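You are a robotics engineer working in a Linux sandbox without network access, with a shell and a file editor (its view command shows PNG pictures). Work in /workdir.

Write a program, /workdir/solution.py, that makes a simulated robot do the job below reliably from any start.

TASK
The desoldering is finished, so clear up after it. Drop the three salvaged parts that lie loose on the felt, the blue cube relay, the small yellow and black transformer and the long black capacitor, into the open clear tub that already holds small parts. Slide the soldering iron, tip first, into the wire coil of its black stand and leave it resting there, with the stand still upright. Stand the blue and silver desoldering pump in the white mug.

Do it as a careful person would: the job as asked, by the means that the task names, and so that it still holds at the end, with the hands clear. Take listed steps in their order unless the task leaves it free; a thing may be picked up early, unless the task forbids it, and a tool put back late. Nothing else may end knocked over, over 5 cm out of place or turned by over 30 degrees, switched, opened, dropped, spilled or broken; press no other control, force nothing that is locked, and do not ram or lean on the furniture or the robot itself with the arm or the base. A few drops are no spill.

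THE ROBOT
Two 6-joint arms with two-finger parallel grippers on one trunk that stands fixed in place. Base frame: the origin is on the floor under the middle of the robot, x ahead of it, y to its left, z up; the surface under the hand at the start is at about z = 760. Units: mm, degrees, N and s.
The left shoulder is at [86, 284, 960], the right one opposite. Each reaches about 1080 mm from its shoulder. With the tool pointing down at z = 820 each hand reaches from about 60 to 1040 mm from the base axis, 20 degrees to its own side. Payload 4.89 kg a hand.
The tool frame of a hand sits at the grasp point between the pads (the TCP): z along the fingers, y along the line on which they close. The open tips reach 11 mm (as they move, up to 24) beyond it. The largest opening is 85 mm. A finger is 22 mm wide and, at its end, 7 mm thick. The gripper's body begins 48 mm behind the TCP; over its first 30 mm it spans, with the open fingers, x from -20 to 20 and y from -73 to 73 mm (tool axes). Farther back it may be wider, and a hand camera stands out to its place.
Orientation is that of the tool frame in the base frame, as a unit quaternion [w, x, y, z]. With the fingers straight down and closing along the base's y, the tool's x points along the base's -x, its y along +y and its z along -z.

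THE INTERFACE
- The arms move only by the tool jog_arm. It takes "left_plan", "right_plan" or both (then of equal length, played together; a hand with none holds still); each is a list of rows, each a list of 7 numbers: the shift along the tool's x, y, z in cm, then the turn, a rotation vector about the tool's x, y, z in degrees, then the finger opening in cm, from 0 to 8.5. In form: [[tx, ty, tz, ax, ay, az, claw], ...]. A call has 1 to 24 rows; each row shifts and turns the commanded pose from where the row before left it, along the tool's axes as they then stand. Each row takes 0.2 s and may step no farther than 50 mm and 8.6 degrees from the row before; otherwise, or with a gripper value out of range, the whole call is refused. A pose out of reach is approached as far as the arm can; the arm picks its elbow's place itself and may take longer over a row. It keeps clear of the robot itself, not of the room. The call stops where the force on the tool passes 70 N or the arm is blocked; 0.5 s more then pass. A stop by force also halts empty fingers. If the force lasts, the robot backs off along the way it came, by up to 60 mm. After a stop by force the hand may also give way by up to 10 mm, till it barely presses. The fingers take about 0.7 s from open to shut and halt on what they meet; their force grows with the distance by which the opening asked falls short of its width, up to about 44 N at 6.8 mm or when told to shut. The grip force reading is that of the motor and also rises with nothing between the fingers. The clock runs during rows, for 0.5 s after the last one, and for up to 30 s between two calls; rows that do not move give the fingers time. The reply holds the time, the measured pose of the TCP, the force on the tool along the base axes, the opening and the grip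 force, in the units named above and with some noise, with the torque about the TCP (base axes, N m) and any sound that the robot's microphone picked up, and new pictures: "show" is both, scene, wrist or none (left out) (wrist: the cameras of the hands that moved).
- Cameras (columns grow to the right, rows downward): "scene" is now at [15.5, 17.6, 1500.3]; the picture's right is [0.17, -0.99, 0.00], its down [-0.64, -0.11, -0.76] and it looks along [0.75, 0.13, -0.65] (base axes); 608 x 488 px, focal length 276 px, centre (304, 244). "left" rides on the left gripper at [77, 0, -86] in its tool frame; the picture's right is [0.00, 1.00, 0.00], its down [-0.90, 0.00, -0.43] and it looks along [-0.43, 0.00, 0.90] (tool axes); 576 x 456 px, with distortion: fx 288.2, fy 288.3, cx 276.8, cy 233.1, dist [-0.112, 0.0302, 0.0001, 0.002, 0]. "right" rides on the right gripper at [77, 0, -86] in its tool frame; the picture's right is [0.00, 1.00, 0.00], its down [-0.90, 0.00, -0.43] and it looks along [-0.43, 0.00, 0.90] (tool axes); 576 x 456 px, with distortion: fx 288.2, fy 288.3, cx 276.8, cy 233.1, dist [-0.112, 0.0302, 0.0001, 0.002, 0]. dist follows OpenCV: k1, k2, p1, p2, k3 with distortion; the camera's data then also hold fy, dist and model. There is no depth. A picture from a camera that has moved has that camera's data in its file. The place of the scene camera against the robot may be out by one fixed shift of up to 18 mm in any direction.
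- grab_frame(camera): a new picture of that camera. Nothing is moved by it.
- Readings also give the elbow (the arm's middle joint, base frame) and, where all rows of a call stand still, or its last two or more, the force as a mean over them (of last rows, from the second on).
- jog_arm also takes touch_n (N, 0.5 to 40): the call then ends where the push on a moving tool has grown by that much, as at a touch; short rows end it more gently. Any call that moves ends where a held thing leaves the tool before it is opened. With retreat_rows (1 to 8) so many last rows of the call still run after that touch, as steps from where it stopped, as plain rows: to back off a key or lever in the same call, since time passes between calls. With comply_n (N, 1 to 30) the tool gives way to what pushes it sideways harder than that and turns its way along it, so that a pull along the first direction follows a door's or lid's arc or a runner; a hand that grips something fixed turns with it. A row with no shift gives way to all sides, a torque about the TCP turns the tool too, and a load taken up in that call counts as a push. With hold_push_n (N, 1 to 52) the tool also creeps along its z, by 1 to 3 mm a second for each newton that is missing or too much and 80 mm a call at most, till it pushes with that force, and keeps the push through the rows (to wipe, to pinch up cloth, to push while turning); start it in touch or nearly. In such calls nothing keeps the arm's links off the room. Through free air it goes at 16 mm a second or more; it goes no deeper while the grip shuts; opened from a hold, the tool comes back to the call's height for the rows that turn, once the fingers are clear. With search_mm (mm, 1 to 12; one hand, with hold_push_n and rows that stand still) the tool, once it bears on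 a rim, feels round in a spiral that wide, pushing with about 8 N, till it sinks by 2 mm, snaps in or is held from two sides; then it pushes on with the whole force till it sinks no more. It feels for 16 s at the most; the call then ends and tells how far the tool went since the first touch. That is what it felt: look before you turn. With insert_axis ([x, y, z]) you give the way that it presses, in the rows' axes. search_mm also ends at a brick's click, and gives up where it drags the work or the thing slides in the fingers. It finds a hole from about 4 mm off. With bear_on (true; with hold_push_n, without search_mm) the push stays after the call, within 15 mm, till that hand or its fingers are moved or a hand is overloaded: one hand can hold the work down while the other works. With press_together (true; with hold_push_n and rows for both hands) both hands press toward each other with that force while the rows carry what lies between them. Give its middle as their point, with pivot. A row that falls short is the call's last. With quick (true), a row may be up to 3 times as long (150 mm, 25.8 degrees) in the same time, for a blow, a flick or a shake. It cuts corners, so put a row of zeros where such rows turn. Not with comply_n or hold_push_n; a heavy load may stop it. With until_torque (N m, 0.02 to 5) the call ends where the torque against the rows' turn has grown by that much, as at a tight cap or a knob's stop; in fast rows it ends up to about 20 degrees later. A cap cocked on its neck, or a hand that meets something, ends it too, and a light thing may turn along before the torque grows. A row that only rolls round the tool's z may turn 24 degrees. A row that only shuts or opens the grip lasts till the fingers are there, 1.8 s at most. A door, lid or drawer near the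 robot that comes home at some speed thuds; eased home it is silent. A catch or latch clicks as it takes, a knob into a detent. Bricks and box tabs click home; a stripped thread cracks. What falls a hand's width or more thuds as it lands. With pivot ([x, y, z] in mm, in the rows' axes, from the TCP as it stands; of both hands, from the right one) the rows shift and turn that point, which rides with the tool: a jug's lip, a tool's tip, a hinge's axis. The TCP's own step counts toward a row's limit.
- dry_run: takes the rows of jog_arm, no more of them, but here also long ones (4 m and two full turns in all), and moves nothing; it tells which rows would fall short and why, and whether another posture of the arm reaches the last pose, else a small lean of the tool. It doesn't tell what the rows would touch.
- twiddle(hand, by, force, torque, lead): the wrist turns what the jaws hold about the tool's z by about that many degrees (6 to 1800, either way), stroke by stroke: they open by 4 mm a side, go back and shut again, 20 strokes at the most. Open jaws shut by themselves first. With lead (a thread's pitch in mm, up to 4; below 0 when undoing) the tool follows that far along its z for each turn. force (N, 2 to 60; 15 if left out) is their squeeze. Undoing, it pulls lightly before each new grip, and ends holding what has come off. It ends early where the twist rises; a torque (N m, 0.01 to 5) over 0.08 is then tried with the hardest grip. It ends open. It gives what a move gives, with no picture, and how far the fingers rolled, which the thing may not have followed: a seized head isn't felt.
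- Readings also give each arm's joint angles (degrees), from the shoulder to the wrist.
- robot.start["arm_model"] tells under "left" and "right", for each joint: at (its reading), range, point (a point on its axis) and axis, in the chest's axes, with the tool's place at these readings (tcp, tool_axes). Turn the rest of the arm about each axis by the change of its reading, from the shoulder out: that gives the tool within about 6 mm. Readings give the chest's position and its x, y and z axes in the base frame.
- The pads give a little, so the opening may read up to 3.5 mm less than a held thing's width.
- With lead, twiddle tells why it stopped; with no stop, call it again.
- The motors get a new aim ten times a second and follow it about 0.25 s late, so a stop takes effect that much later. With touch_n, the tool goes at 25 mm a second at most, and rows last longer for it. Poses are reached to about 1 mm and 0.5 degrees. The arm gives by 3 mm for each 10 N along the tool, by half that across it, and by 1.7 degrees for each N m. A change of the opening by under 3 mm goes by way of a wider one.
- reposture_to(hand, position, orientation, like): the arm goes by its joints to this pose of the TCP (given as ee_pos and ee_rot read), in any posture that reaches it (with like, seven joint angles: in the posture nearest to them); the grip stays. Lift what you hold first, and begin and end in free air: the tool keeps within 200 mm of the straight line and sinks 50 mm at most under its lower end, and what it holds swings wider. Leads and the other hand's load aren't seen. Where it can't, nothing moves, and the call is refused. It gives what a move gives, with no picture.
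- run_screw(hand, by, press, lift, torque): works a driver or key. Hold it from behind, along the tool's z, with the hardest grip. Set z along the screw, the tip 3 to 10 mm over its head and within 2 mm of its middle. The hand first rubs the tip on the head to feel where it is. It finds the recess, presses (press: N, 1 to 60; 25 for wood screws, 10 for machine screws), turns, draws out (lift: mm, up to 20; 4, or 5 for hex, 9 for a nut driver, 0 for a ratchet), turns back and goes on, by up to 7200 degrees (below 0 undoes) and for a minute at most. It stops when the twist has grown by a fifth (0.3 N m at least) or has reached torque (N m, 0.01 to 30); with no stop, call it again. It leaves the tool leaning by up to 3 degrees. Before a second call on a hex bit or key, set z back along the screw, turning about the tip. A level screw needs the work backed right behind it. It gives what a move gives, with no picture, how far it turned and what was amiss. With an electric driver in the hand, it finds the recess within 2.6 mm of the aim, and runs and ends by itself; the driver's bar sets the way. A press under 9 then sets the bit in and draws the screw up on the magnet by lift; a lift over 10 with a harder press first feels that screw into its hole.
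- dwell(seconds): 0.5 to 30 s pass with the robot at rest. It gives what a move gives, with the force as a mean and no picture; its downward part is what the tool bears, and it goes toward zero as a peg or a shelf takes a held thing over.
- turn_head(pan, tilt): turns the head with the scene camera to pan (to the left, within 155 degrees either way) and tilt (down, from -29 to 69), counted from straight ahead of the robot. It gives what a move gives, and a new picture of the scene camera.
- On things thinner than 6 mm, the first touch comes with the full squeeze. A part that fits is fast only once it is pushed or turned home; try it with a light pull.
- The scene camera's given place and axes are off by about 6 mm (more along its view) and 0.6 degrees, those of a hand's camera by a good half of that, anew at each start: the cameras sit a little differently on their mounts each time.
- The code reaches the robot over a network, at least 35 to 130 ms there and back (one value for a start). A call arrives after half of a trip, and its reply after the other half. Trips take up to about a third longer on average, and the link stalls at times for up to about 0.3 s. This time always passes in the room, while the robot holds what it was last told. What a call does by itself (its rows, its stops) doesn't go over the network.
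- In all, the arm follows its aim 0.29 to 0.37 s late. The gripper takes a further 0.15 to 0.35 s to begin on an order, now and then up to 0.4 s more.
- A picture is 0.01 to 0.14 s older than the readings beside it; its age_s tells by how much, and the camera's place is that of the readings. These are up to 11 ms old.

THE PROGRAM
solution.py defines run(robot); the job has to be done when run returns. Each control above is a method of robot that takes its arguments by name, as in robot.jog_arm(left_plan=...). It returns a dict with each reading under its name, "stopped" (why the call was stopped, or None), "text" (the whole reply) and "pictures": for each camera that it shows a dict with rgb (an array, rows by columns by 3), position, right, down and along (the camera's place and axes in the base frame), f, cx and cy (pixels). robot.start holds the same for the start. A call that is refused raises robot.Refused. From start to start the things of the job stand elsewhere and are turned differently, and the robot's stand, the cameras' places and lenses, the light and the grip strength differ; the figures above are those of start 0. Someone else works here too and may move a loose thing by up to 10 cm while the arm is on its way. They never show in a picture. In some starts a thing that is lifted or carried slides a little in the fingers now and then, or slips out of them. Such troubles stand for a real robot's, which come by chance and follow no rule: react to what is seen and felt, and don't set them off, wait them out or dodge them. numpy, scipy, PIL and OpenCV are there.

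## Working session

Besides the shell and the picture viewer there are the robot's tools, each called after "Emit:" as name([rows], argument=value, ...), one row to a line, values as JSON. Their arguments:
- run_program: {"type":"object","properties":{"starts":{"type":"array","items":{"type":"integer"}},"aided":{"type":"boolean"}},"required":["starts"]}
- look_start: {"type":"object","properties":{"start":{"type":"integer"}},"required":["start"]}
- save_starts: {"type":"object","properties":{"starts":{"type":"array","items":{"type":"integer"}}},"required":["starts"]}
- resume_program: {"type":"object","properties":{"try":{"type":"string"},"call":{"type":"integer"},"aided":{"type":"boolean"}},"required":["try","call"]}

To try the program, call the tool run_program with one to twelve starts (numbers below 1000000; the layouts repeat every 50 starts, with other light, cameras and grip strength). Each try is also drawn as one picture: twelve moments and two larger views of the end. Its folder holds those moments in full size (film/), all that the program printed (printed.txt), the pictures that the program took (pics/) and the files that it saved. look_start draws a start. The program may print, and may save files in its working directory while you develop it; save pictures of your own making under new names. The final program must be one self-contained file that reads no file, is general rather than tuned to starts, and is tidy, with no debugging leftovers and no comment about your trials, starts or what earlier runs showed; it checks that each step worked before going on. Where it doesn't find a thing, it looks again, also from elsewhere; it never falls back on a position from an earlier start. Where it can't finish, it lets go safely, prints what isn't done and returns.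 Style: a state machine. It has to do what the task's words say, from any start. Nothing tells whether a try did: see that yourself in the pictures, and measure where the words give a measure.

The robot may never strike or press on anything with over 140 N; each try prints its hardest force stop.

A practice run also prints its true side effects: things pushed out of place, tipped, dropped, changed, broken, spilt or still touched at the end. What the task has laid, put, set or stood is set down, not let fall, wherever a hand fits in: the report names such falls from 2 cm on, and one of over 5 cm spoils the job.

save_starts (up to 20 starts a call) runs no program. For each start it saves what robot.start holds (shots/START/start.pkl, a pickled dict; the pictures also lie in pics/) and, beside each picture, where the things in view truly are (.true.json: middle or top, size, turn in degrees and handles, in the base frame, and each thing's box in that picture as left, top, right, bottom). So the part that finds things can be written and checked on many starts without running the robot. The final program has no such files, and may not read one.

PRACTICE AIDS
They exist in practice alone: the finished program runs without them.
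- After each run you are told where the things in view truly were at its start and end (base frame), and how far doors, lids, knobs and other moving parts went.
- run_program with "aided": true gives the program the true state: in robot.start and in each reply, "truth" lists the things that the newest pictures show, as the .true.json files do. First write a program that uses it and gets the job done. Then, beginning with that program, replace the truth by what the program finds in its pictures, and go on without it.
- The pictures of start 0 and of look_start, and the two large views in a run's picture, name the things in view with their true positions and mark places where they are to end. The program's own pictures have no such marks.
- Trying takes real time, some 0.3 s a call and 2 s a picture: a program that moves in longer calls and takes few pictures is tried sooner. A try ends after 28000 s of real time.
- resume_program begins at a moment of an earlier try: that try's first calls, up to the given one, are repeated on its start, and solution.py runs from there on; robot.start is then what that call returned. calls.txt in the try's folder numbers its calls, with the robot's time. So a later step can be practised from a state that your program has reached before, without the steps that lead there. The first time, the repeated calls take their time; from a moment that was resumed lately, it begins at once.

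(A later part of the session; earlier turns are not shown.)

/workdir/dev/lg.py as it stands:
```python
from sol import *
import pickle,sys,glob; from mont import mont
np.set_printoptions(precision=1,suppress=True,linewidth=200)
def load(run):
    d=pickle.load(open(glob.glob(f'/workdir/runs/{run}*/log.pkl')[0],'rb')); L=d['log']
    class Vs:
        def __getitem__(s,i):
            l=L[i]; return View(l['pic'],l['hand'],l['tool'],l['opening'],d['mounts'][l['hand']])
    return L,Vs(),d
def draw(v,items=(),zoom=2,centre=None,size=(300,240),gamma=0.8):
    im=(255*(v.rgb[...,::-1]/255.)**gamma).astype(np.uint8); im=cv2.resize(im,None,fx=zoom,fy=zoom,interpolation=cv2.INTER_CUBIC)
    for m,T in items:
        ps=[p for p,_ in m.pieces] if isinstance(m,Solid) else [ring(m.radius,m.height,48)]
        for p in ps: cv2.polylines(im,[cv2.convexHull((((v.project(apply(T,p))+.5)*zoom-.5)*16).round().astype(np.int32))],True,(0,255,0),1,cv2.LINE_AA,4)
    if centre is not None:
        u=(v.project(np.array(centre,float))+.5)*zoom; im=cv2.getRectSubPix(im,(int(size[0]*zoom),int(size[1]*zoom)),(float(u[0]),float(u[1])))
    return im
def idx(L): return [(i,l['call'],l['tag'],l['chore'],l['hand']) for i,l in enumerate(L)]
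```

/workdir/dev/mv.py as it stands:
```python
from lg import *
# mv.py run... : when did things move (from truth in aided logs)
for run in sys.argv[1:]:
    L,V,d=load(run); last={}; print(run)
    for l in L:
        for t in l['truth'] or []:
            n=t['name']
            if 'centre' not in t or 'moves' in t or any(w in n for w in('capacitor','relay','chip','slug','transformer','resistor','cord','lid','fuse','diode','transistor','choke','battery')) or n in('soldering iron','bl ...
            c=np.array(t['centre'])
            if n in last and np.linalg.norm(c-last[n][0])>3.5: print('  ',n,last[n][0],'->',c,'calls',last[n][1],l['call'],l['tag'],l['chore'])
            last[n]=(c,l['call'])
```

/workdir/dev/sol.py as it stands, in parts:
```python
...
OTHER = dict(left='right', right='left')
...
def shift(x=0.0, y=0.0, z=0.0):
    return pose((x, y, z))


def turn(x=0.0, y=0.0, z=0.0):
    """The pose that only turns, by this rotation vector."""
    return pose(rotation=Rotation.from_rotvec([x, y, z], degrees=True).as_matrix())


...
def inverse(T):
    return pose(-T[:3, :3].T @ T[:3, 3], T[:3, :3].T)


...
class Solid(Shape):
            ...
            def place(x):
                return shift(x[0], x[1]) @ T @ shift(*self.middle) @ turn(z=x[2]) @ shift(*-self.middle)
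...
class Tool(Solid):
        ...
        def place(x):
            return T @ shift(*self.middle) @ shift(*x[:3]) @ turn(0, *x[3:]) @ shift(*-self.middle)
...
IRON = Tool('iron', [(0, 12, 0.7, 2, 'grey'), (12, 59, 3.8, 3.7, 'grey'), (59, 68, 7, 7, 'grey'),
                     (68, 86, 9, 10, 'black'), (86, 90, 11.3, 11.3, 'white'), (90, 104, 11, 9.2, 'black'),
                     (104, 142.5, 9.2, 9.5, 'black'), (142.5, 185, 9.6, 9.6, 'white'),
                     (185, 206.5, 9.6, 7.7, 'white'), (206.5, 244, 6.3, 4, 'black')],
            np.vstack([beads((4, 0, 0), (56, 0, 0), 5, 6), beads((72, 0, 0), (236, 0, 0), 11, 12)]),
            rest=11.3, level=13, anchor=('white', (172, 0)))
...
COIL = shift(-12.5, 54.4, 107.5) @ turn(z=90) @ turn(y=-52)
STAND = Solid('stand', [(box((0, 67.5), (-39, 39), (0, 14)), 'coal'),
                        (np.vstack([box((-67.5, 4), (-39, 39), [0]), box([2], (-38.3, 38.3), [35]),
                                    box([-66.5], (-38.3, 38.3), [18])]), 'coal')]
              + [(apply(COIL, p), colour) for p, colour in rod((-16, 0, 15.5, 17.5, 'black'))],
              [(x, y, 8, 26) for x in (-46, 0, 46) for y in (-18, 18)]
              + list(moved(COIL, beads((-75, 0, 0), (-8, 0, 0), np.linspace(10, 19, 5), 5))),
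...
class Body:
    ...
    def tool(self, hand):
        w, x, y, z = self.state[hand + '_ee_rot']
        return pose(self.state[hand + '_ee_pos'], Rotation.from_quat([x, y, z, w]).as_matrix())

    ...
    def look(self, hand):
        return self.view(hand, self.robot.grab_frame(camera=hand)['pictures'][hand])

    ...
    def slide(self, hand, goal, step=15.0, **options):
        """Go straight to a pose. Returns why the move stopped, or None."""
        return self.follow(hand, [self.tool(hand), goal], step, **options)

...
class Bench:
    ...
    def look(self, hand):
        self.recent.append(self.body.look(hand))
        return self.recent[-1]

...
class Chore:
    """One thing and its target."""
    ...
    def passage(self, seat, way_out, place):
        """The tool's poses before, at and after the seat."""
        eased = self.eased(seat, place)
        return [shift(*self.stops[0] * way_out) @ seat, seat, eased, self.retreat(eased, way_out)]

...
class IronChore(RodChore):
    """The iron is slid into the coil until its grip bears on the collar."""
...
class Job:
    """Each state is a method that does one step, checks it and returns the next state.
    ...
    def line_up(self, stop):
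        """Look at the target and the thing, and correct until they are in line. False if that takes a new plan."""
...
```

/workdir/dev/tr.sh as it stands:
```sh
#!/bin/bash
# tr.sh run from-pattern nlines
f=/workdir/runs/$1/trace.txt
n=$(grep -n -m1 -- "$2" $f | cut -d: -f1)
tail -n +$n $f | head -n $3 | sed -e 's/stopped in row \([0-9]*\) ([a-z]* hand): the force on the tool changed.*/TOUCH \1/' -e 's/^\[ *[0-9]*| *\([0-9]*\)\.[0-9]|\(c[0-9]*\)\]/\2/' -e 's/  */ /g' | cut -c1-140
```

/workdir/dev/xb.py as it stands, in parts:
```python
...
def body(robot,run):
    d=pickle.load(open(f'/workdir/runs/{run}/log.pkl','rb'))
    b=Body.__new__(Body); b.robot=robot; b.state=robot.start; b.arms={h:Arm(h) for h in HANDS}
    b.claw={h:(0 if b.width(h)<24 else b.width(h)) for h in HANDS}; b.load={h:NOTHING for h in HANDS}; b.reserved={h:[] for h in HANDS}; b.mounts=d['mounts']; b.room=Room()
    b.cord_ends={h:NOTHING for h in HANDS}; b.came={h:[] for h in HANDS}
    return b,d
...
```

```bash
cd /workdir/dev && python - <<'E'
from lg import *
L,V,d=load('035_start27')
for j in d['jog']:
    if 71<=j['call']<=75: print(j['call'],j['pos'],j['q'],j['stopped'])
t=[j for j in d['jog'] if j['call']==73][0]['text']; print(t[:1100])
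E
```

```text
71 [820.0, -14.7, 935.8] [25.0, 49.4, 0.0, 57.7, 124.4, 111.1, 49.5] stopped in row 10 (right hand): the force on the tool changed by as much as was asked; the commanded pose now lies on the row's line, as far along as the tool got
72 [817.4, -12.6, 933.3] [25.1, 49.4, 0.0, 57.8, 124.1, 111.1, 49.8] None
73 [815.0, -14.4, 933.9] [23.8, 46.2, 0.0, 65.9, 135.7, 106.2, 43.1] None
75 [814.7, -14.3, 933.8] [23.7, 46.1, 0.0, 65.9, 135.5, 106.0, 43.1] None
time_s: 205.6
left_ee_pos: [646.7, -57.8, 944.5]
left_ee_rot: [-0.248, 0.862, -0.079, 0.435]
left_contact_force: [0.2, -0.3, -1.5]
left_ft_torque: [0.01, 0.01, -0.03]
left_width: 85.2
left_grip_force: 0.1
left_joint angles: [43.8, 43.9, 0.0, 86.7, 163.3, 143.6, -163.6]
left_elbow: [270.3, 211.8, 1268.1]
right_ee_pos: [815.0, -14.4, 933.9]
right_ee_rot: [0.245, 0.191, 0.951, -0.004]
right_contact_force: [0.1, 1.0, 3.0]
right_ft_torque: [0.14, 0.12, -0.05]
right_width: 18.6
right_grip_force: 32.4
right_joint angles: [23.8, 46.2, 0.0, 65.9, 135.7, 106.2, 43.1]
right_elbow: [338.5, -287.9, 1254.0]
right hand out of reach, approached as far as the arm can: row 2 (row 2: the arm would meet the robot's body; short by 1.0 mm and 3.0 degrees)
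right joints allow a turn about the tool's z of: [130.0, -210.0]
chest position: [-0.1, -0.1, 960.1]
chest axes: [[1.0, 0.0, 0.0001], [0.0, 1.0, 0.0], [-0.0001, 0.0, 1.0]]
head pan, tilt: [-5.2, 52.2]
```

```bash
cd /workdir
cat > dev/hook.py <<'E'
job.chores=[c for c in job.chores if c.thing is IRON]; job.chore=job.chores[0]
_X=open('x.txt','w'); np.set_printoptions(precision=1)
def P(*a): print(*a,file=_X,flush=True)
def tru(j,tag=''):
    j.body.look(OTHER[j.hand]); s=_T['soldering iron stand']; i=_T['soldering iron']; P(tag,'stand',s['centre'],s['yaw'],s['tilt'],'iron',i['centre'],i['yaw'],i['tilt'])
def _pas(s,seat,way_out,place):
    C=place@COIL
    return Chore.passage(s,seat,way_out,place)+[C@shift(-d)@turn(x=a)@inverse(C)@seat for a in (-15,15) for d in (0,18)]
IronChore.passage=_pas
def exp(j,_):
    b=j.body; h=j.hand
    def jog(T,**o):
        rows=[]
        for A,B in zip([b.tool(h)]+T,T):
            D=inverse(A)@B; rows.append([float(v) for v in (*D[:3,3]/10,*Rotation.from_matrix(D[:3,:3]).as_rotvec(degrees=True),0)])
        b.state=j.robot.jog_arm(**{h+'_plan':rows},**o)
    tru(j)
    for t,N,rate,t2 in ((2,2,.75,1),(2,2,1.5,1),(0,2,.75,0),(2,3,.75,1),(2,2,.75,-1),(2,1.5,.75,2),(2,2,.75,0)):
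        C=j.bench.places[STAND]@COIL; R=C[:3,:3]; seat=j.seat
        def at(d,u,v,t=0,r=0): return C@shift(0,u,v)@turn(y=t)@turn(x=r)@shift(68-d)@inverse(C)@seat
        def where():
            p=(inverse(C)@b.tool(h)@j.hold@shift(68))[:3,3]; return np.array([68-p[0],p[1],p[2]])
        b.slide(h,at(58,0,0),4); b.slide(h,at(62,0,0,t),4); b.state=j.robot.dwell(seconds=8); F0=np.array(b.state[h+'_mean force'])
        b.slide(h,at(76,0,0,t),1,touch_n=1.5); w0=w=where(); s=[f'{w0}']; push=dict(hold_push_n=N,insert_axis=[float(x) for x in -j.hold[:3,0]])
        k=0; roll=0
        while k<150 and not w[0]-w0[0]>1.8+k/60:
            T=[]
            for i in range(6):
                k+=1; r=np.sqrt(max(k-12,0)*0.2*0.9/np.pi); a=2*np.pi*r/0.9; roll=8*np.sin(2*np.pi*k/12)
                T.append(at(w[0],r*np.cos(a),r*np.sin(a),t,roll))
            jog(T,**push); w=where(); s.append(f'{w[0]-w0[0]:.1f}')
        P('tilt',t,t2,'N',N,'rate',rate,*s,w[1:]); s=[]; sg=1; tilt=t; stall=0
        for call in range(14):
            if k>=150: break
            if abs(roll+sg*8*rate)>13: sg=-sg
            nt=tilt+np.clip(t2-tilt,-1.5,1.5)
            D=inverse(at(*w,tilt,roll))@b.tool(h)
            T=[at(*w,tilt+(nt-tilt)*i/8,roll+sg*rate*i)@D for i in range(1,9)]; roll+=sg*rate*8; tilt=nt
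            jog(T+[T[-1]]*4,**push); last=w; w=where(); F=(np.array(b.state[h+'_mean force'])-F0)@R
            s.append(f'{w[0]-w0[0]:.1f}{F}')
            stall=stall+1 if w[0]-last[0]<0.6 else 0
            if w[0]-w0[0]>16.5 or stall>2: break
        P('    ',*s,w[1:]); tru(j,'    ')
        w=where(); jog([at(w[0]+(58-w[0])*i/24,w[1],w[2],tilt,roll*(1-i/24)+3*np.sin(2*np.pi*i/12)) for i in range(1,25)]); b.slide(h,at(44,0,0),4)
        if not j.line_up(24): P('not in line'); break
    raise _Stop
Job.feel_in=exp
E
```

```text
(no output)
```

Emit:
run_program(starts=[27,1], aided=true)

```text
start 27: the program ran to its end; ended at 225 s after 81 calls; force stops 0; side effects: stand was pushed out of place; iron is still touched; picture: runs/036_start27/film.png
truly, at the start (base frame, mm): small yellow transformer middle [620.0, 230.0, 768.0], turned -90.0 degrees; clear parts tub middle [743.0, 316.0, 788.0], turned -62.0 degrees; blue relay middle [581.0, 267.0, 767.0], turned -119.0 degrees; long black capacitor middle [520.0, 220.0, 766.0], turned -90.0 degrees; soldering iron middle [516.0, -52.0, 771.0], turned -119.0 degrees; iron stand coil top [746.0, 23.0, 803.0], turned -117.0 degrees; blue desoldering pump middle [579.0, 121.0, 770.0], turned -1.0 degrees; mug middle [932.0, 152.0, 807.0], turned 110.0 degrees; soldering iron stand middle [749.0, 8.0, 818.0], turned -117.0 degrees; soldering iron heat dial middle [489.0, -102.0, 780.0], turned to 150.0 degrees (shut 0.0, open 250.0); desoldering pump release button middle [574.0, 121.0, 784.0], slid to -0.0 (shut 0.0, open 3.0); black speaker cabinet middle [661.0, 577.0, 945.0], turned -90.0 degrees; desoldering pump plunger middle [615.0, 120.0, 774.0], slid to 45.0 (shut 0.0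, open 48.0); brass wool middle [765.0, -150.0, 781.0], slid to -0.0 (shut 0.0, open 14.0); soldering iron cord middle [611.0, -275.0, 766.0]; brass wool tip cleaner middle [765.0, -150.0, 775.0], turned -90.0 degrees
truly, at the end (base frame, mm): clear parts tub middle [743.0, 316.0, 788.0], turned -62.0 degrees; blue relay middle [581.0, 267.0, 767.0], turned -119.0 degrees; long black capacitor middle [520.0, 220.0, 766.0], turned -90.0 degrees; soldering iron middle [834.0, -21.0, 929.0], turned -27.0 degrees; iron stand coil top [764.0, 15.0, 823.0], turned -115.0 degrees; blue desoldering pump middle [579.0, 121.0, 770.0], turned -1.0 degrees; mug middle [932.0, 152.0, 807.0], turned 110.0 degrees; soldering iron stand middle [767.0, 0.0, 838.0], turned -115.0 degrees; soldering iron heat dial middle [860.0, -34.0, 980.0], turned to 150.0 degrees (shut 0.0, open 250.0); tweezers leg middle [902.0, 13.0, 764.0], turned to -0.0 degrees (shut 0.0, open 5.0); steel tweezers middle [908.0, 5.0, 764.0], turned -90.0 degrees; brass wool middle [765.0, -150.0, 781.0], slid to -0.0 (shut 0.0, open 14.0); soldering iron cord middle [834.0, -219.0, 841.0]; brass wool tip cleaner middle [765.0, -150.0, 775.0], turned -90.0 degrees; black flux brush middle [931.0, -122.0, 764.0], turned -87.0 degrees; solder wire reel middle [852.0, -263.0, 774.0], turned -110.0 degrees
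truly, parts that move: soldering iron heat dial turns from 0 (shut) to 250 (open) degrees: 150 at the start, 150 to 150 on the way, 150 at the end; desoldering pump release button slides from 0 (shut) to 3 (open) mm: -0 at the start, -0 to -0 on the way, -0 at the end; desoldering pump plunger slides from 0 (shut) to 48 (open) mm: 45 at the start, 45 to 45 on the way, 45 at the end; brass wool slides from 0 (shut) to 14 (open) mm: -0 at the start, -0 to -0 on the way, -0 at the end; tweezers leg turns from 0 (shut) to 5 (open) degrees: -0 at the start, -0 to -0 on the way, -0 at the end

start 1: the program ran to its end; ended at 644 s after 266 calls; force stops 0; side effects: iron is still touched; picture: runs/036_start1/film.png
truly, at the start (base frame, mm): small yellow transformer middle [780.0, -80.0, 768.0], turned 90.0 degrees; clear parts tub middle [657.0, -217.0, 788.0], turned 163.0 degrees; blue relay middle [770.0, 71.0, 767.0], turned 178.0 degrees; long black capacitor middle [880.0, -70.0, 766.0], turned 90.0 degrees; soldering iron middle [912.0, 220.0, 771.0], turned -69.0 degrees; iron stand coil top [654.0, 127.0, 803.0], turned 63.0 degrees; blue desoldering pump middle [821.0, 23.0, 773.0], turned -170.0 degrees; mug middle [564.0, -34.0, 807.0], turned -5.0 degrees; soldering iron stand middle [651.0, 142.0, 818.0], turned 63.0 degrees; lid middle [515.0, -180.0, 812.0], turned 90.0 degrees; brass wool middle [635.0, 300.0, 781.0], slid to -0.0 (shut 0.0, open 14.0); brass wool tip cleaner middle [635.0, 300.0, 775.0], turned 90.0 degrees; lidded spare tub middle [515.0, -180.0, 787.0], turned 90.0 degrees; solder wire reel middle [548.0, 413.0, 774.0], turned 70.0 degrees; black flux brush middle [469.0, 272.0, 764.0], turned 93.0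 degrees; black speaker cabinet middle [739.0, -427.0, 945.0], turned 90.0 degrees
truly, at the end (base frame, mm): clear parts tub middle [657.0, -217.0, 788.0], turned 163.0 degrees; soldering iron middle [600.0, 176.0, 930.0], turned 151.0 degrees; iron stand coil top [685.0, 124.0, 803.0], turned 61.0 degrees; blue desoldering pump middle [737.0, 393.0, 770.0], turned 171.0 degrees; mug middle [564.0, -34.0, 807.0], turned -5.0 degrees; soldering iron stand middle [682.0, 139.0, 818.0], turned 61.0 degrees; soldering iron heat dial middle [576.0, 189.0, 981.0], turned to 150.0 degrees (shut 0.0, open 250.0); brass wool middle [635.0, 300.0, 781.0], slid to -0.0 (shut 0.0, open 14.0); tweezers leg middle [498.0, 136.0, 764.0], turned to -0.0 degrees (shut 0.0, open 5.0); steel tweezers middle [492.0, 145.0, 764.0], turned 90.0 degrees; brass wool tip cleaner middle [635.0, 300.0, 775.0], turned 90.0 degrees; black flux brush middle [469.0, 272.0, 764.0], turned 93.0 degrees; lid middle [515.0, -180.0, 812.0], turned 90.0 degrees; lidded spare tub middle [515.0, -180.0, 787.0], turned 90.0 degrees; solder wire reel middle [548.0, 413.0, 774.0], turned 70.0 degrees; dark green driver board middle [331.0, 0.0, 764.0], turned 90.0 degrees
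truly, parts that move: brass wool slides from 0 (shut) to 14 (open) mm: -0 at the start, -0 to -0 on the way, -0 at the end; desoldering pump plunger slides from 0 (shut) to 48 (open) mm: 45 at the start, 45 to 45 on the way, 45 at the end; soldering iron heat dial turns from 0 (shut) to 250 (open) degrees: 150 at the start, 150 to 150 on the way, 150 at the end; desoldering pump release button slides from 0 (shut) to 3 (open) mm: -0 at the start, -0 to -0 on the way, -0 at the end; tweezers leg turns from 0 (shut) to 5 (open) degrees: -0 at the start, -0 to -0 on the way, -0 at the end
```

```bash
cd /workdir && for s in 27 1; do cat runs/036_start$s/x.txt | tr -s ' '; done; dev/tr.sh 036_start1 "ALIGN iron" 8; cd dev; python mv.py 036_start1
```

```text
 stand [749.0, 8.0, 818.0] -117.0 0 iron [833.0, -21.0, 928.0] -28.0 52
tilt 2 1 N 2 rate 0.75 [68.4 0.2 -0.4] 1.8 3.4 [0.9 1.3]
 3.2[1.9 0.3 1.9] 4.8[ 1.4 -0.2 1.8] 4.7[1.9 0.4 2.1] 5.5[ 1.6 -0.6 2. ] 6.0[ 1.9 -0.7 2.3] 5.7[ 2.1 -0.3 2.2] 6.0[2.1 0.6 2. ] [-0.5 1.3]
 stand [745.0, 13.0, 819.0] -120.0 2 iron [817.0, -13.0, 905.0] -27.0 50
not in line
 stand [651.0, 142.0, 818.0] 63.0 0 iron [567.0, 174.0, 930.0] 153.0 52
tilt 2 1 N 2 rate 0.75 [61.1 -1. 0.3] 2.3 [ 1.3 -0.2]
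 7.7[-4.6 -0.1 -0.2] 10.2[-2.2 -0.3 -0. ] 10.6[-2.5 0.3 -0.2] 10.5[-2.4 0.2 0.2] 10.4[-2.7 -0. 0.9] [ 0.8 -0.3]
 stand [653.0, 141.0, 818.0] 63.0 0 iron [581.0, 166.0, 908.0] 153.0 51
tilt 2 1 N 2 rate 1.5 [69.3 0.5 -0.8] 0.5 0.4 0.6 0.3 0.9 1.3 1.4 1.3 0.2 0.5 1.3 1.5 1.5 2.0 2.1 1.9 2.0 2.1 1.1 1.4 1.0 0.9 1.3 2.0 2.3 [1.8 1.9]
 [1.8 1.9]
 stand [657.0, 141.0, 818.0] 63.0 0 iron [584.0, 164.0, 908.0] 153.0 50
tilt 0 0 N 2 rate 0.75 [69.6 2. -1.4] 0.1 0.1 0.1 0.2 0.9 0.9 0.9 0.9 1.0 0.5 0.9 1.6 1.9 2.2 2.5 2.4 2.0 1.5 0.5 0.8 1.0 0.8 1.5 1.9 2.3 [1.5 2.6]
 [1.5 2.6]
 stand [662.0, 141.0, 818.0] 64.0 0 iron [589.0, 163.0, 909.0] 154.0 51
tilt 2 1 N 3 rate 0.75 [60. -0.5 -1.3] 4.0 [ 0.8 -0.6]
 7.6[-3. 0.6 0.1] 8.2[-3.6 0.8 -0.5] 9.1[-4.1 0.3 0. ] 9.2[-4.5 0.2 -0.1] 9.8[-4.1 0.5 -0.2] 10.2[-3.7 -0. -0.3] 10.2[-2.7 -0. 0.7] 10.3[-3.5 0.5 0.9] [ 0.5 -0. ]
 stand [667.0, 139.0, 818.0] 64.0 0 iron [593.0, 164.0, 907.0] 154.0 50
tilt 2 -1 N 2 rate 0.75 [69.4 0. 0.6] 0.6 0.8 1.2 0.8 1.4 1.5 1.5 1.5 1.4 1.4 2.0 2.4 2.9 2.9 3.2 3.5 [-1.1 1.4]
 3.7[2.5 0.7 0.6] 3.7[1.9 0.5 0.9] 3.9[1.5 0.3 1. ] [-1.5 1.9]
 stand [673.0, 138.0, 818.0] 63.0 0 iron [601.0, 163.0, 908.0] 153.0 53
tilt 2 2 N 1.5 rate 0.75 [61.9 0.5 0.8] 0.8 1.2 1.1 1.1 1.6 1.8 3.5 [-2.1 0.8]
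 6.5[-4.7 0.6 0.2] 10.4[-4.6 0.4 -0.2] 10.6[-3.1 1.1 0. ] 10.2[-3.4 0.7 0.4] 10.4[-2.5 0.4 0.9] [-1.9 0.6]
 stand [678.0, 138.0, 818.0] 61.0 0 iron [605.0, 167.0, 907.0] 153.0 50
tilt 2 0 N 2 rate 0.75 [69.4 -0.5 -0.1] -0.0 0.5 0.7 0.7 1.6 2.0 1.7 1.5 1.2 1.1 1.7 1.9 2.2 2.6 2.9 2.7 2.3 1.7 1.3 1.4 1.3 1.2 1.5 2.1 2.4 [1.7 1.9]
 [1.7 1.9]
 stand [682.0, 139.0, 818.0] 61.0 0 iron [609.0, 166.0, 908.0] 150.0 50
c54 ALIGN iron
c57 gaze right True [ -73.6 -235.2 87.7]
c59 measure_hold tip [-133.5 0. 13.9] axis [1.2] err [ 0.9 -1.1 -1.6 -0.5] tilt 51
c59 track stand 0.73 err [0.9 3.4 0.3] tilt 0
c60 LOWER iron
c61 cord F(side,back,up) [ 12. -5. -86.]
c62 jog left [573. 172.1 948.1] F [-0.4 -0.3 -0.2] w 18.2 
c64 measure_hold tip [-133.5 0. 13.9] axis [1.2] err [ 1.2 -0.6 -2.1 0.3] tilt 52
036_start1
   soldering iron stand [653. 141. 818.] -> [657. 141. 818.] calls 81 112 lower iron
   soldering iron stand [657. 141. 818.] -> [662. 141. 818.] calls 116 147 lower iron
   soldering iron stand [662. 141. 818.] -> [667. 139. 818.] calls 151 166 lower iron
   soldering iron stand [667. 139. 818.] -> [673. 138. 818.] calls 173 198 lower iron
   soldering iron stand [672. 139. 818.] -> [678. 138. 818.] calls 205 223 lower iron
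   soldering iron stand [678. 139. 818.] -> [682. 139. 818.] calls 230 261 lower iron
```

```bash
cd /workdir
cat > dev/hook.py <<'E'
job.chores=[c for c in job.chores if c.thing is IRON]; job.chore=job.chores[0]
_X=open('x.txt','w'); np.set_printoptions(precision=1)
def P(*a): print(*a,file=_X,flush=True)
def tru(j,tag=''):
    j.body.look(OTHER[j.hand]); s=_T['soldering iron stand']; i=_T['soldering iron']; P(tag,'stand',s['centre'],s['yaw'],s['tilt'],'iron',i['centre'],i['yaw'],i['tilt'])
def _pas(s,seat,way_out,place):
    C=place@COIL
    return Chore.passage(s,seat,way_out,place)+[C@shift(-d)@turn(x=a)@inverse(C)@seat for a in (-8,8) for d in (0,18)]
IronChore.passage=_pas
def _seats(s,place,hold):
    coil=place@COIL
    return [(abs(roll)/6,coil@shift(-68)@turn(x=roll)@inverse(hold),coil[:3,0]) for roll in (-67.5,-22.5,22.5,67.5)]
IronChore.seats=_seats
def exp(j,_):
    b=j.body; h=j.hand
    def jog(T,**o):
        rows=[]
        for A,B in zip([b.tool(h)]+T,T):
            D=inverse(A)@B; rows.append([float(v) for v in (*D[:3,3]/10,*Rotation.from_matrix(D[:3,:3]).as_rotvec(degrees=True),0)])
        b.state=j.robot.jog_arm(**{h+'_plan':rows},**o)
    tru(j)
    for t,N,amp in ((0,2,0),(0,2,4),(2,2,4),(2,1.3,0),(0,1.3,4),(3,2,4),(2,2,0),(0,2,4)):
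        C=j.bench.places[STAND]@COIL; R=C[:3,:3]; seat=j.seat
        def at(d,u,v,t=0,r=0): return C@shift(0,u,v)@turn(y=t)@turn(x=r)@shift(68-d)@inverse(C)@seat
        def where():
            p=(inverse(C)@b.tool(h)@j.hold@shift(68))[:3,3]; return np.array([68-p[0],p[1],p[2]])
        b.slide(h,at(53,0,0,t),4); b.state=j.robot.dwell(seconds=8); F0=np.array(b.state[h+'_mean force'])
        b.slide(h,at(72,0,0,t),1,touch_n=1.5); w0=w=where(); s=[f'{w0}']; push=dict(hold_push_n=N,insert_axis=[float(x) for x in -j.hold[:3,0]])
        k=0; roll=0
        while k<150 and w[0]<71.5+k/80:
            T=[]
            for i in range(6):
                k+=1; r=np.sqrt(k*0.25*0.9/np.pi); a=2*np.pi*r/0.9; roll=amp*np.sin(2*np.pi*k/12)
                T.append(at(w[0],r*np.cos(a),r*np.sin(a),t,roll))
            jog(T,**push); w=where(); s.append(f'{w[0]:.0f}')
        P('tilt',t,'N',N,'amp',amp,*s,w[1:]); s=[]; sg=1; tilt=t; stall=0
        for call in range(10):
            if k>=150: break
            nt=tilt+np.clip(0-tilt,-1.5,1.5); nr=amp*sg*0.75; sg=-sg
            D=inverse(at(*w,tilt,roll))@b.tool(h)
            T=[at(*w,tilt+(nt-tilt)*i/8,roll+(nr-roll)*i/8)@D for i in range(1,9)]; roll=nr; tilt=nt
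            jog(T+[T[-1]]*4,**push); last=w; w=where(); F=(np.array(b.state[h+'_mean force'])-F0)@R
            s.append(f'{w[0]:.1f}{F}')
            stall=stall+1 if w[0]-last[0]<0.6 else 0
            if w[0]>85 or stall>1: break
        P('    ',*s,w[1:]); tru(j,'    ')
        w=where(); jog([at(w[0]+(58-w[0])*i/24,w[1],w[2],tilt,roll*(1-i/24)) for i in range(1,25)]); b.slide(h,at(44,0,0),4)
        if not j.line_up(24): P('not in line'); break
    raise _Stop
Job.feel_in=exp
E
```

```text
(no output)
```

Emit:
run_program(starts=[27,26], aided=true)

```text
start 27: the program ran to its end; ended at 536 s after 198 calls; force stops 0; side effects: iron is still touched; picture: runs/037_start27/film.png
truly, at the start (base frame, mm): small yellow transformer middle [620.0, 230.0, 768.0], turned -90.0 degrees; clear parts tub middle [743.0, 316.0, 788.0], turned -62.0 degrees; blue relay middle [581.0, 267.0, 767.0], turned -119.0 degrees; long black capacitor middle [520.0, 220.0, 766.0], turned -90.0 degrees; soldering iron middle [516.0, -52.0, 771.0], turned -119.0 degrees; iron stand coil top [746.0, 23.0, 803.0], turned -117.0 degrees; blue desoldering pump middle [579.0, 121.0, 770.0], turned -1.0 degrees; mug middle [932.0, 152.0, 807.0], turned 110.0 degrees; soldering iron stand middle [749.0, 8.0, 818.0], turned -117.0 degrees; soldering iron heat dial middle [489.0, -102.0, 780.0], turned to 150.0 degrees (shut 0.0, open 250.0); desoldering pump release button middle [574.0, 121.0, 784.0], slid to -0.0 (shut 0.0, open 3.0); black speaker cabinet middle [661.0, 577.0, 945.0], turned -90.0 degrees; desoldering pump plunger middle [615.0, 120.0, 774.0], slid to 45.0 (shut 0.0, open 48.0); brass wool middle [765.0, -150.0, 781.0], slid to -0.0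 (shut 0.0, open 14.0); soldering iron cord middle [611.0, -275.0, 766.0]; brass wool tip cleaner middle [765.0, -150.0, 775.0], turned -90.0 degrees
truly, at the end (base frame, mm): small yellow transformer middle [620.0, 230.0, 768.0], turned -90.0 degrees; clear parts tub middle [743.0, 316.0, 788.0], turned -62.0 degrees; blue relay middle [581.0, 267.0, 767.0], turned -119.0 degrees; long black capacitor middle [520.0, 220.0, 766.0], turned -90.0 degrees; soldering iron middle [868.0, -17.0, 929.0], turned -13.0 degrees; iron stand coil top [772.0, 8.0, 803.0], turned -106.0 degrees; blue desoldering pump middle [579.0, 121.0, 770.0], turned -1.0 degrees; mug middle [932.0, 152.0, 807.0], turned 110.0 degrees; soldering iron stand middle [778.0, -7.0, 818.0], turned -106.0 degrees; soldering iron heat dial middle [894.0, -28.0, 979.0], turned to 150.0 degrees (shut 0.0, open 250.0); tweezers leg middle [902.0, 13.0, 764.0], turned to -0.0 degrees (shut 0.0, open 5.0); steel tweezers middle [908.0, 5.0, 764.0], turned -90.0 degrees; soldering iron cord middle [832.0, -206.0, 849.0]; black flux brush middle [931.0, -122.0, 764.0], turned -87.0 degrees; brass wool middle [765.0, -150.0, 781.0], slid to -0.0 (shut 0.0, open 14.0); brass wool tip cleaner middle [765.0, -150.0, 775.0], turned -90.0 degrees
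truly, parts that move: soldering iron heat dial turns from 0 (shut) to 250 (open) degrees: 150 at the start, 150 to 150 on the way, 150 at the end; desoldering pump release button slides from 0 (shut) to 3 (open) mm: -0 at the start, -0 to -0 on the way, -0 at the end; desoldering pump plunger slides from 0 (shut) to 48 (open) mm: 45 at the start, 45 to 45 on the way, 45 at the end; brass wool slides from 0 (shut) to 14 (open) mm: -0 at the start, -0 to -0 on the way, -0 at the end; tweezers leg turns from 0 (shut) to 5 (open) degrees: -0 at the start, -0 to -0 on the way, -0 at the end

start 26: the program ran to its end; ended at 510 s after 176 calls; force stops 0; side effects: iron is still touched; picture: runs/037_start26/film.png
truly, at the start (base frame, mm): small yellow transformer middle [570.0, 230.0, 768.0], turned -90.0 degrees; clear parts tub middle [654.0, 193.0, 788.0], turned 90.0 degrees; blue relay middle [479.0, 292.0, 767.0], turned -142.0 degrees; long black capacitor middle [470.0, 220.0, 766.0], turned -90.0 degrees; soldering iron middle [510.0, -185.0, 771.0], turned -89.0 degrees; iron stand coil top [696.0, 23.0, 803.0], turned -117.0 degrees; blue desoldering pump middle [529.0, 121.0, 770.0], turned -1.0 degrees; mug middle [822.0, 185.0, 807.0], turned -106.0 degrees; soldering iron stand middle [699.0, 8.0, 818.0], turned -117.0 degrees; soldering iron heat dial middle [511.0, -242.0, 780.0], turned to 150.0 degrees (shut 0.0, open 250.0); black speaker cabinet middle [611.0, 577.0, 945.0], turned -90.0 degrees; rosin lump middle [568.0, 350.0, 764.0], turned -90.0 degrees; desoldering pump release button middle [524.0, 121.0, 784.0], slid to -0.0 (shut 0.0, open 3.0); brass wool middle [715.0, -150.0, 781.0], slid to -0.0 (shut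 0.0, open 14.0); dark green capacitor middle [635.0, 218.0, 770.0], turned 90.0 degrees; pale yellow disc capacitor middle [649.0, 214.0, 776.0], turned 109.0 degrees
truly, at the end (base frame, mm): clear parts tub middle [654.0, 193.0, 788.0], turned 90.0 degrees; blue relay middle [479.0, 292.0, 767.0], turned -142.0 degrees; long black capacitor middle [470.0, 220.0, 766.0], turned -90.0 degrees; soldering iron middle [802.0, -32.0, 929.0], turned -29.0 degrees; iron stand coil top [717.0, 16.0, 803.0], turned -119.0 degrees; blue desoldering pump middle [529.0, 121.0, 770.0], turned -1.0 degrees; mug middle [822.0, 185.0, 807.0], turned -106.0 degrees; soldering iron stand middle [720.0, 1.0, 818.0], turned -119.0 degrees; soldering iron heat dial middle [825.0, -49.0, 979.0], turned to 150.0 degrees (shut 0.0, open 250.0); tweezers leg middle [852.0, 13.0, 764.0], turned to -0.0 degrees (shut 0.0, open 5.0); steel tweezers middle [858.0, 5.0, 764.0], turned -90.0 degrees; soldering iron cord middle [763.0, -223.0, 834.0]; brass wool middle [715.0, -150.0, 781.0], slid to -0.0 (shut 0.0, open 14.0); black flux brush middle [881.0, -122.0, 764.0], turned -87.0 degrees; brass wool tip cleaner middle [715.0, -150.0, 775.0], turned -90.0 degrees; solder wire reel middle [802.0, -263.0, 774.0], turned -110.0 degrees
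truly, parts that move: soldering iron heat dial turns from 0 (shut) to 250 (open) degrees: 150 at the start, 150 to 150 on the way, 150 at the end; desoldering pump release button slides from 0 (shut) to 3 (open) mm: -0 at the start, -0 to -0 on the way, -0 at the end; brass wool slides from 0 (shut) to 14 (open) mm: -0 at the start, -0 to -0 on the way, -0 at the end; desoldering pump plunger slides from 0 (shut) to 48 (open) mm: 45 at the start, 45 to 45 on the way, 45 at the end; tweezers leg turns from 0 (shut) to 5 (open) degrees: -0 at the start, -0 to -0 on the way, -0 at the end; left bench drawer slides from 0 (shut) to 320 (open) mm: 92 at the start, 92 to 92 on the way, 92 at the end
```

```bash
cd /workdir; cat runs/037_start*/x.txt | tr -s ' '; cat dev/hook.py
```

```text
 stand [699.0, 8.0, 818.0] -117.0 0 iron [784.0, -21.0, 928.0] -28.0 55
tilt 0 N 2 amp 0 [68.7 0.5 -0.7] 71 76 [0.7 0.3]
 83.4[ 0.5 -0.2 -0.5] 84.6[1.8 0.2 0.6] 84.8[1.9 0.2 1.2] 85.0[1.9 0.5 1.4] [1.1 0.3]
 stand [700.0, 9.0, 818.0] -116.0 0 iron [762.0, -9.0, 897.0] -27.0 55
tilt 0 N 2 amp 4 [68.9 0.8 -2. ] 73 [ 0.1 -0.5]
 81.8[ 0.1 0. -0.1] 85.4[ 1.5 -0.2 1.8] [-0.8 0.1]
 stand [701.0, 9.0, 818.0] -118.0 0 iron [764.0, -9.0, 897.0] -26.0 54
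tilt 2 N 2 amp 4 [66.9 -0.6 -0.5] 67 68 72 [0.6 0.7]
 79.1[ 0.7 0.6 -0.7] 84.0[ 2.6 -0.2 0.7] 85.8[2.1 0.3 2.2] [0.6 2.4]
 stand [702.0, 11.0, 818.0] -118.0 0 iron [765.0, -9.0, 896.0] -27.0 55
tilt 2 N 1.3 amp 0 [70.6 0.6 -0.9] 74 [-0.1 -0.2]
 79.1[ 0.3 -0.4 -0.2] 84.8[ 0.6 0.4 -0.2] 85.2[0.8 0.5 1.3] [-0.2 -0.4]
 stand [706.0, 6.0, 818.0] -118.0 0 iron [768.0, -12.0, 896.0] -26.0 55
tilt 0 N 1.3 amp 4 [71.2 0.8 -0.1] 74 [ 0.3 -1.1]
 78.6[0.2 0.1 0.3] 81.2[2.2 1.2 0.8] 82.9[1.6 0.3 0.8] 84.2[ 1.3 -0.3 1.6] 84.4[1.7 0.2 1.7] 84.8[ 2.3 -1.2 1.3] [-0.6 -0.2]
 stand [705.0, 7.0, 818.0] -120.0 0 iron [767.0, -13.0, 896.0] -27.0 54
tilt 3 N 2 amp 4 [70.9 -0. -0.1] 76 [-0.6 -0.9]
 82.4[1.6 0. 0.1] 84.5[2.3 0.1 2.4] 85.8[2.1 0.5 2.6] [-0.1 0.7]
 stand [708.0, 7.0, 818.0] -119.0 0 iron [770.0, -14.0, 896.0] -30.0 55
tilt 2 N 2 amp 0 [71.8 0.4 -0.8] [ 0.4 -0.8]
 81.1[0.3 0.2 0.1] 84.7[1.7 1.1 1. ] 84.8[1.8 0.8 0.6] 85.0[1.9 0.6 1. ] [ 0.3 -0.6]
 stand [713.0, 3.0, 818.0] -118.0 0 iron [775.0, -15.0, 896.0] -27.0 55
tilt 0 N 2 amp 4 [67.7 -0.9 0.6] 68 71 75 [-0.2 1.3]
 82.9[ 0.8 -0.1 -0.8] 85.4[ 2.8 -0. 1.6] [-0.2 2.3]
 stand [714.0, 2.0, 818.0] -118.0 0 iron [777.0, -18.0, 897.0] -28.0 54
 stand [749.0, 8.0, 818.0] -117.0 0 iron [834.0, -21.0, 928.0] -26.0 56
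tilt 0 N 2 amp 0 [68. 0.9 -0.1] 71 75 [ 0.6 -0.4]
 83.9[ 0.3 -0.2 0.1] 84.8[ 2. -0.3 0.1] 84.9[1.8 0.1 0.6] 84.9[2.2 0.4 0.7] [ 0.6 -0.1]
 stand [750.0, 8.0, 818.0] -116.0 0 iron [812.0, -9.0, 896.0] -26.0 55
tilt 0 N 2 amp 4 [67.5 0.5 0.4] 71 76 [1.5 0.1]
 81.8[2.4 0.6 0. ] 85.0[2.2 0. 1. ] 86.1[ 2.2 -0.1 2.6] [1.8 2. ]
 stand [753.0, 7.0, 818.0] -115.0 0 iron [816.0, -9.0, 896.0] -25.0 55
tilt 2 N 2 amp 4 [67.5 0.9 -0.1] 70 75 [1. 0.4]
 81.5[1.6 0.3 0.6] 84.5[ 2.5 -0.8 1.2] 85.1[2.2 0.6 2.2] [0.9 1.6]
 stand [758.0, 3.0, 818.0] -111.0 0 iron [822.0, -8.0, 897.0] -21.0 56
tilt 2 N 1.3 amp 0 [67.4 1. -0.4] 69 73 [0.2 0.3]
 78.6[ 0.3 -0.1 -0.2] 82.9[0.3 0.6 0.8] 83.8[1.2 0.4 1.7] 84.2[1.3 0.6 1.4] 84.3[1.4 0.4 1. ] [0.7 0.3]
 stand [764.0, -1.0, 818.0] -109.0 0 iron [829.0, -10.0, 897.0] -19.0 55
tilt 0 N 1.3 amp 4 [67.7 -0.1 0. ] 69 72 75 [-0.2 1.2]
 79.8[ 0.5 0.4 -0.6] 83.5[ 2.1 -0.1 0.2] 84.9[1.5 0.9 1.4] 85.4[ 1.4 -1.6 0.4] [-0.4 2.1]
 stand [761.0, 0.0, 818.0] -110.0 0 iron [826.0, -9.0, 897.0] -18.0 54
tilt 3 N 2 amp 4 [66.9 0.7 -0. ] 71 76 [1.3 0.4]
 80.7[2.3 0.8 0.1] 84.3[ 1.9 -1.3 1. ] 85.0[2.2 1.3 2.3] [1. 1.6]
 stand [764.0, 1.0, 818.0] -108.0 0 iron [828.0, -8.0, 896.0] -18.0 56
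tilt 2 N 2 amp 0 [71.2 0.4 -0.1] 74 [-1.3 -0. ]
 80.6[ 0.3 -0.7 0.4] 83.2[2.4 0.2 1.5] 83.3[1.8 0.4 1.1] 83.3[2.1 0.1 1.1] [-0.8 0.2]
 stand [769.0, -4.0, 818.0] -106.0 0 iron [835.0, -10.0, 894.0] -15.0 53
tilt 0 N 2 amp 4 [67.9 -0.9 -0.4] 70 76 [ 1.3 -0. ]
 82.4[2.1 0.7 0. ] 84.0[2.7 0.7 2. ] 84.8[3.6 0.6 1.2] 85.7[2.2 0. 2.1] [0.5 1. ]
 stand [773.0, -5.0, 818.0] -105.0 0 iron [838.0, -9.0, 896.0] -13.0 54
job.chores=[c for c in job.chores if c.thing is IRON]; job.chore=job.chores[0]
_X=open('x.txt','w'); np.set_printoptions(precision=1)
def P(*a): print(*a,file=_X,flush=True)
def tru(j,tag=''):
    j.body.look(OTHER[j.hand]); s=_T['soldering iron stand']; i=_T['soldering iron']; P(tag,'stand',s['centre'],s['yaw'],s['tilt'],'iron',i['centre'],i['yaw'],i['tilt'])
def _pas(s,seat,way_out,place):
    C=place@COIL
    return Chore.passage(s,seat,way_out,place)+[C@shift(-d)@turn(x=a)@inverse(C)@seat for a in (-8,8) for d in (0,18)]
IronChore.passage=_pas
def _seats(s,place,hold):
    coil=place@COIL
    return [(abs(roll)/6,coil@shift(-68)@turn(x=roll)@inverse(hold),coil[:3,0]) for roll in (-67.5,-22.5,22.5,67.5)]
IronChore.seats=_seats
def exp(j,_):
    b=j.body; h=j.hand
    def jog(T,**o):
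        rows=[]
        for A,B in zip([b.tool(h)]+T,T):
            D=inverse(A)@B; rows.append([float(v) for v in (*D[:3,3]/10,*Rotation.from_matrix(D[:3,:3]).as_rotvec(degrees=True),0)])
        b.state=j.robot.jog_arm(**{h+'_plan':rows},**o)
    tru(j)
    for t,N,amp in ((0,2,0),(0,2,4),(2,2,4),(2,1.3,0),(0,1.3,4),(3,2,4),(2,2,0),(0,2,4)):
        C=j.bench.places[STAND]@COIL; R=C[:3,:3]; seat=j.seat
        def at(d,u,v,t=0,r=0): return C@shift(0,u,v)@turn(y=t)@turn(x=r)@shift(68-d)@inverse(C)@seat
        def where():
            p=(inverse(C)@b.tool(h)@j.hold@shift(68))[:3,3]; return np.array([68-p[0],p[1],p[2]])
        b.slide(h,at(53,0,0,t),4); b.state=j.robot.dwell(seconds=8); F0=np.array(b.state[h+'_mean force'])
        b.slide(h,at(72,0,0,t),1,touch_n=1.5); w0=w=where(); s=[f'{w0}']; push=dict(hold_push_n=N,insert_axis=[float(x) for x in -j.hold[:3,0]])
        k=0; roll=0
        while k<150 and w[0]<71.5+k/80:
            T=[]
            for i in range(6):
                k+=1; r=np.sqrt(k*0.25*0.9/np.pi); a=2*np.pi*r/0.9; roll=amp*np.sin(2*np.pi*k/12)
                T.append(at(w[0],r*np.cos(a),r*np.sin(a),t,roll))
            jog(T,**push); w=where(); s.append(f'{w[0]:.0f}')
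        P('tilt',t,'N',N,'amp',amp,*s,w[1:]); s=[]; sg=1; tilt=t; stall=0
        for call in range(10):
            if k>=150: break
            nt=tilt+np.clip(0-tilt,-1.5,1.5); nr=amp*sg*0.75; sg=-sg
            D=inverse(at(*w,tilt,roll))@b.tool(h)
            T=[at(*w,tilt+(nt-tilt)*i/8,roll+(nr-roll)*i/8)@D for i in range(1,9)]; roll=nr; tilt=nt
            jog(T+[T[-1]]*4,**push); last=w; w=where(); F=(np.array(b.state[h+'_mean force'])-F0)@R
            s.append(f'{w[0]:.1f}{F}')
            stall=stall+1 if w[0]-last[0]<0.6 else 0
            if w[0]>85 or stall>1: break
        P('    ',*s,w[1:]); tru(j,'    ')
        w=where(); jog([at(w[0]+(58-w[0])*i/24,w[1],w[2],tilt,roll*(1-i/24)) for i in range(1,25)]); b.slide(h,at(44,0,0),4)
        if not j.line_up(24): P('not in line'); break
    raise _Stop
Job.feel_in=exp
```

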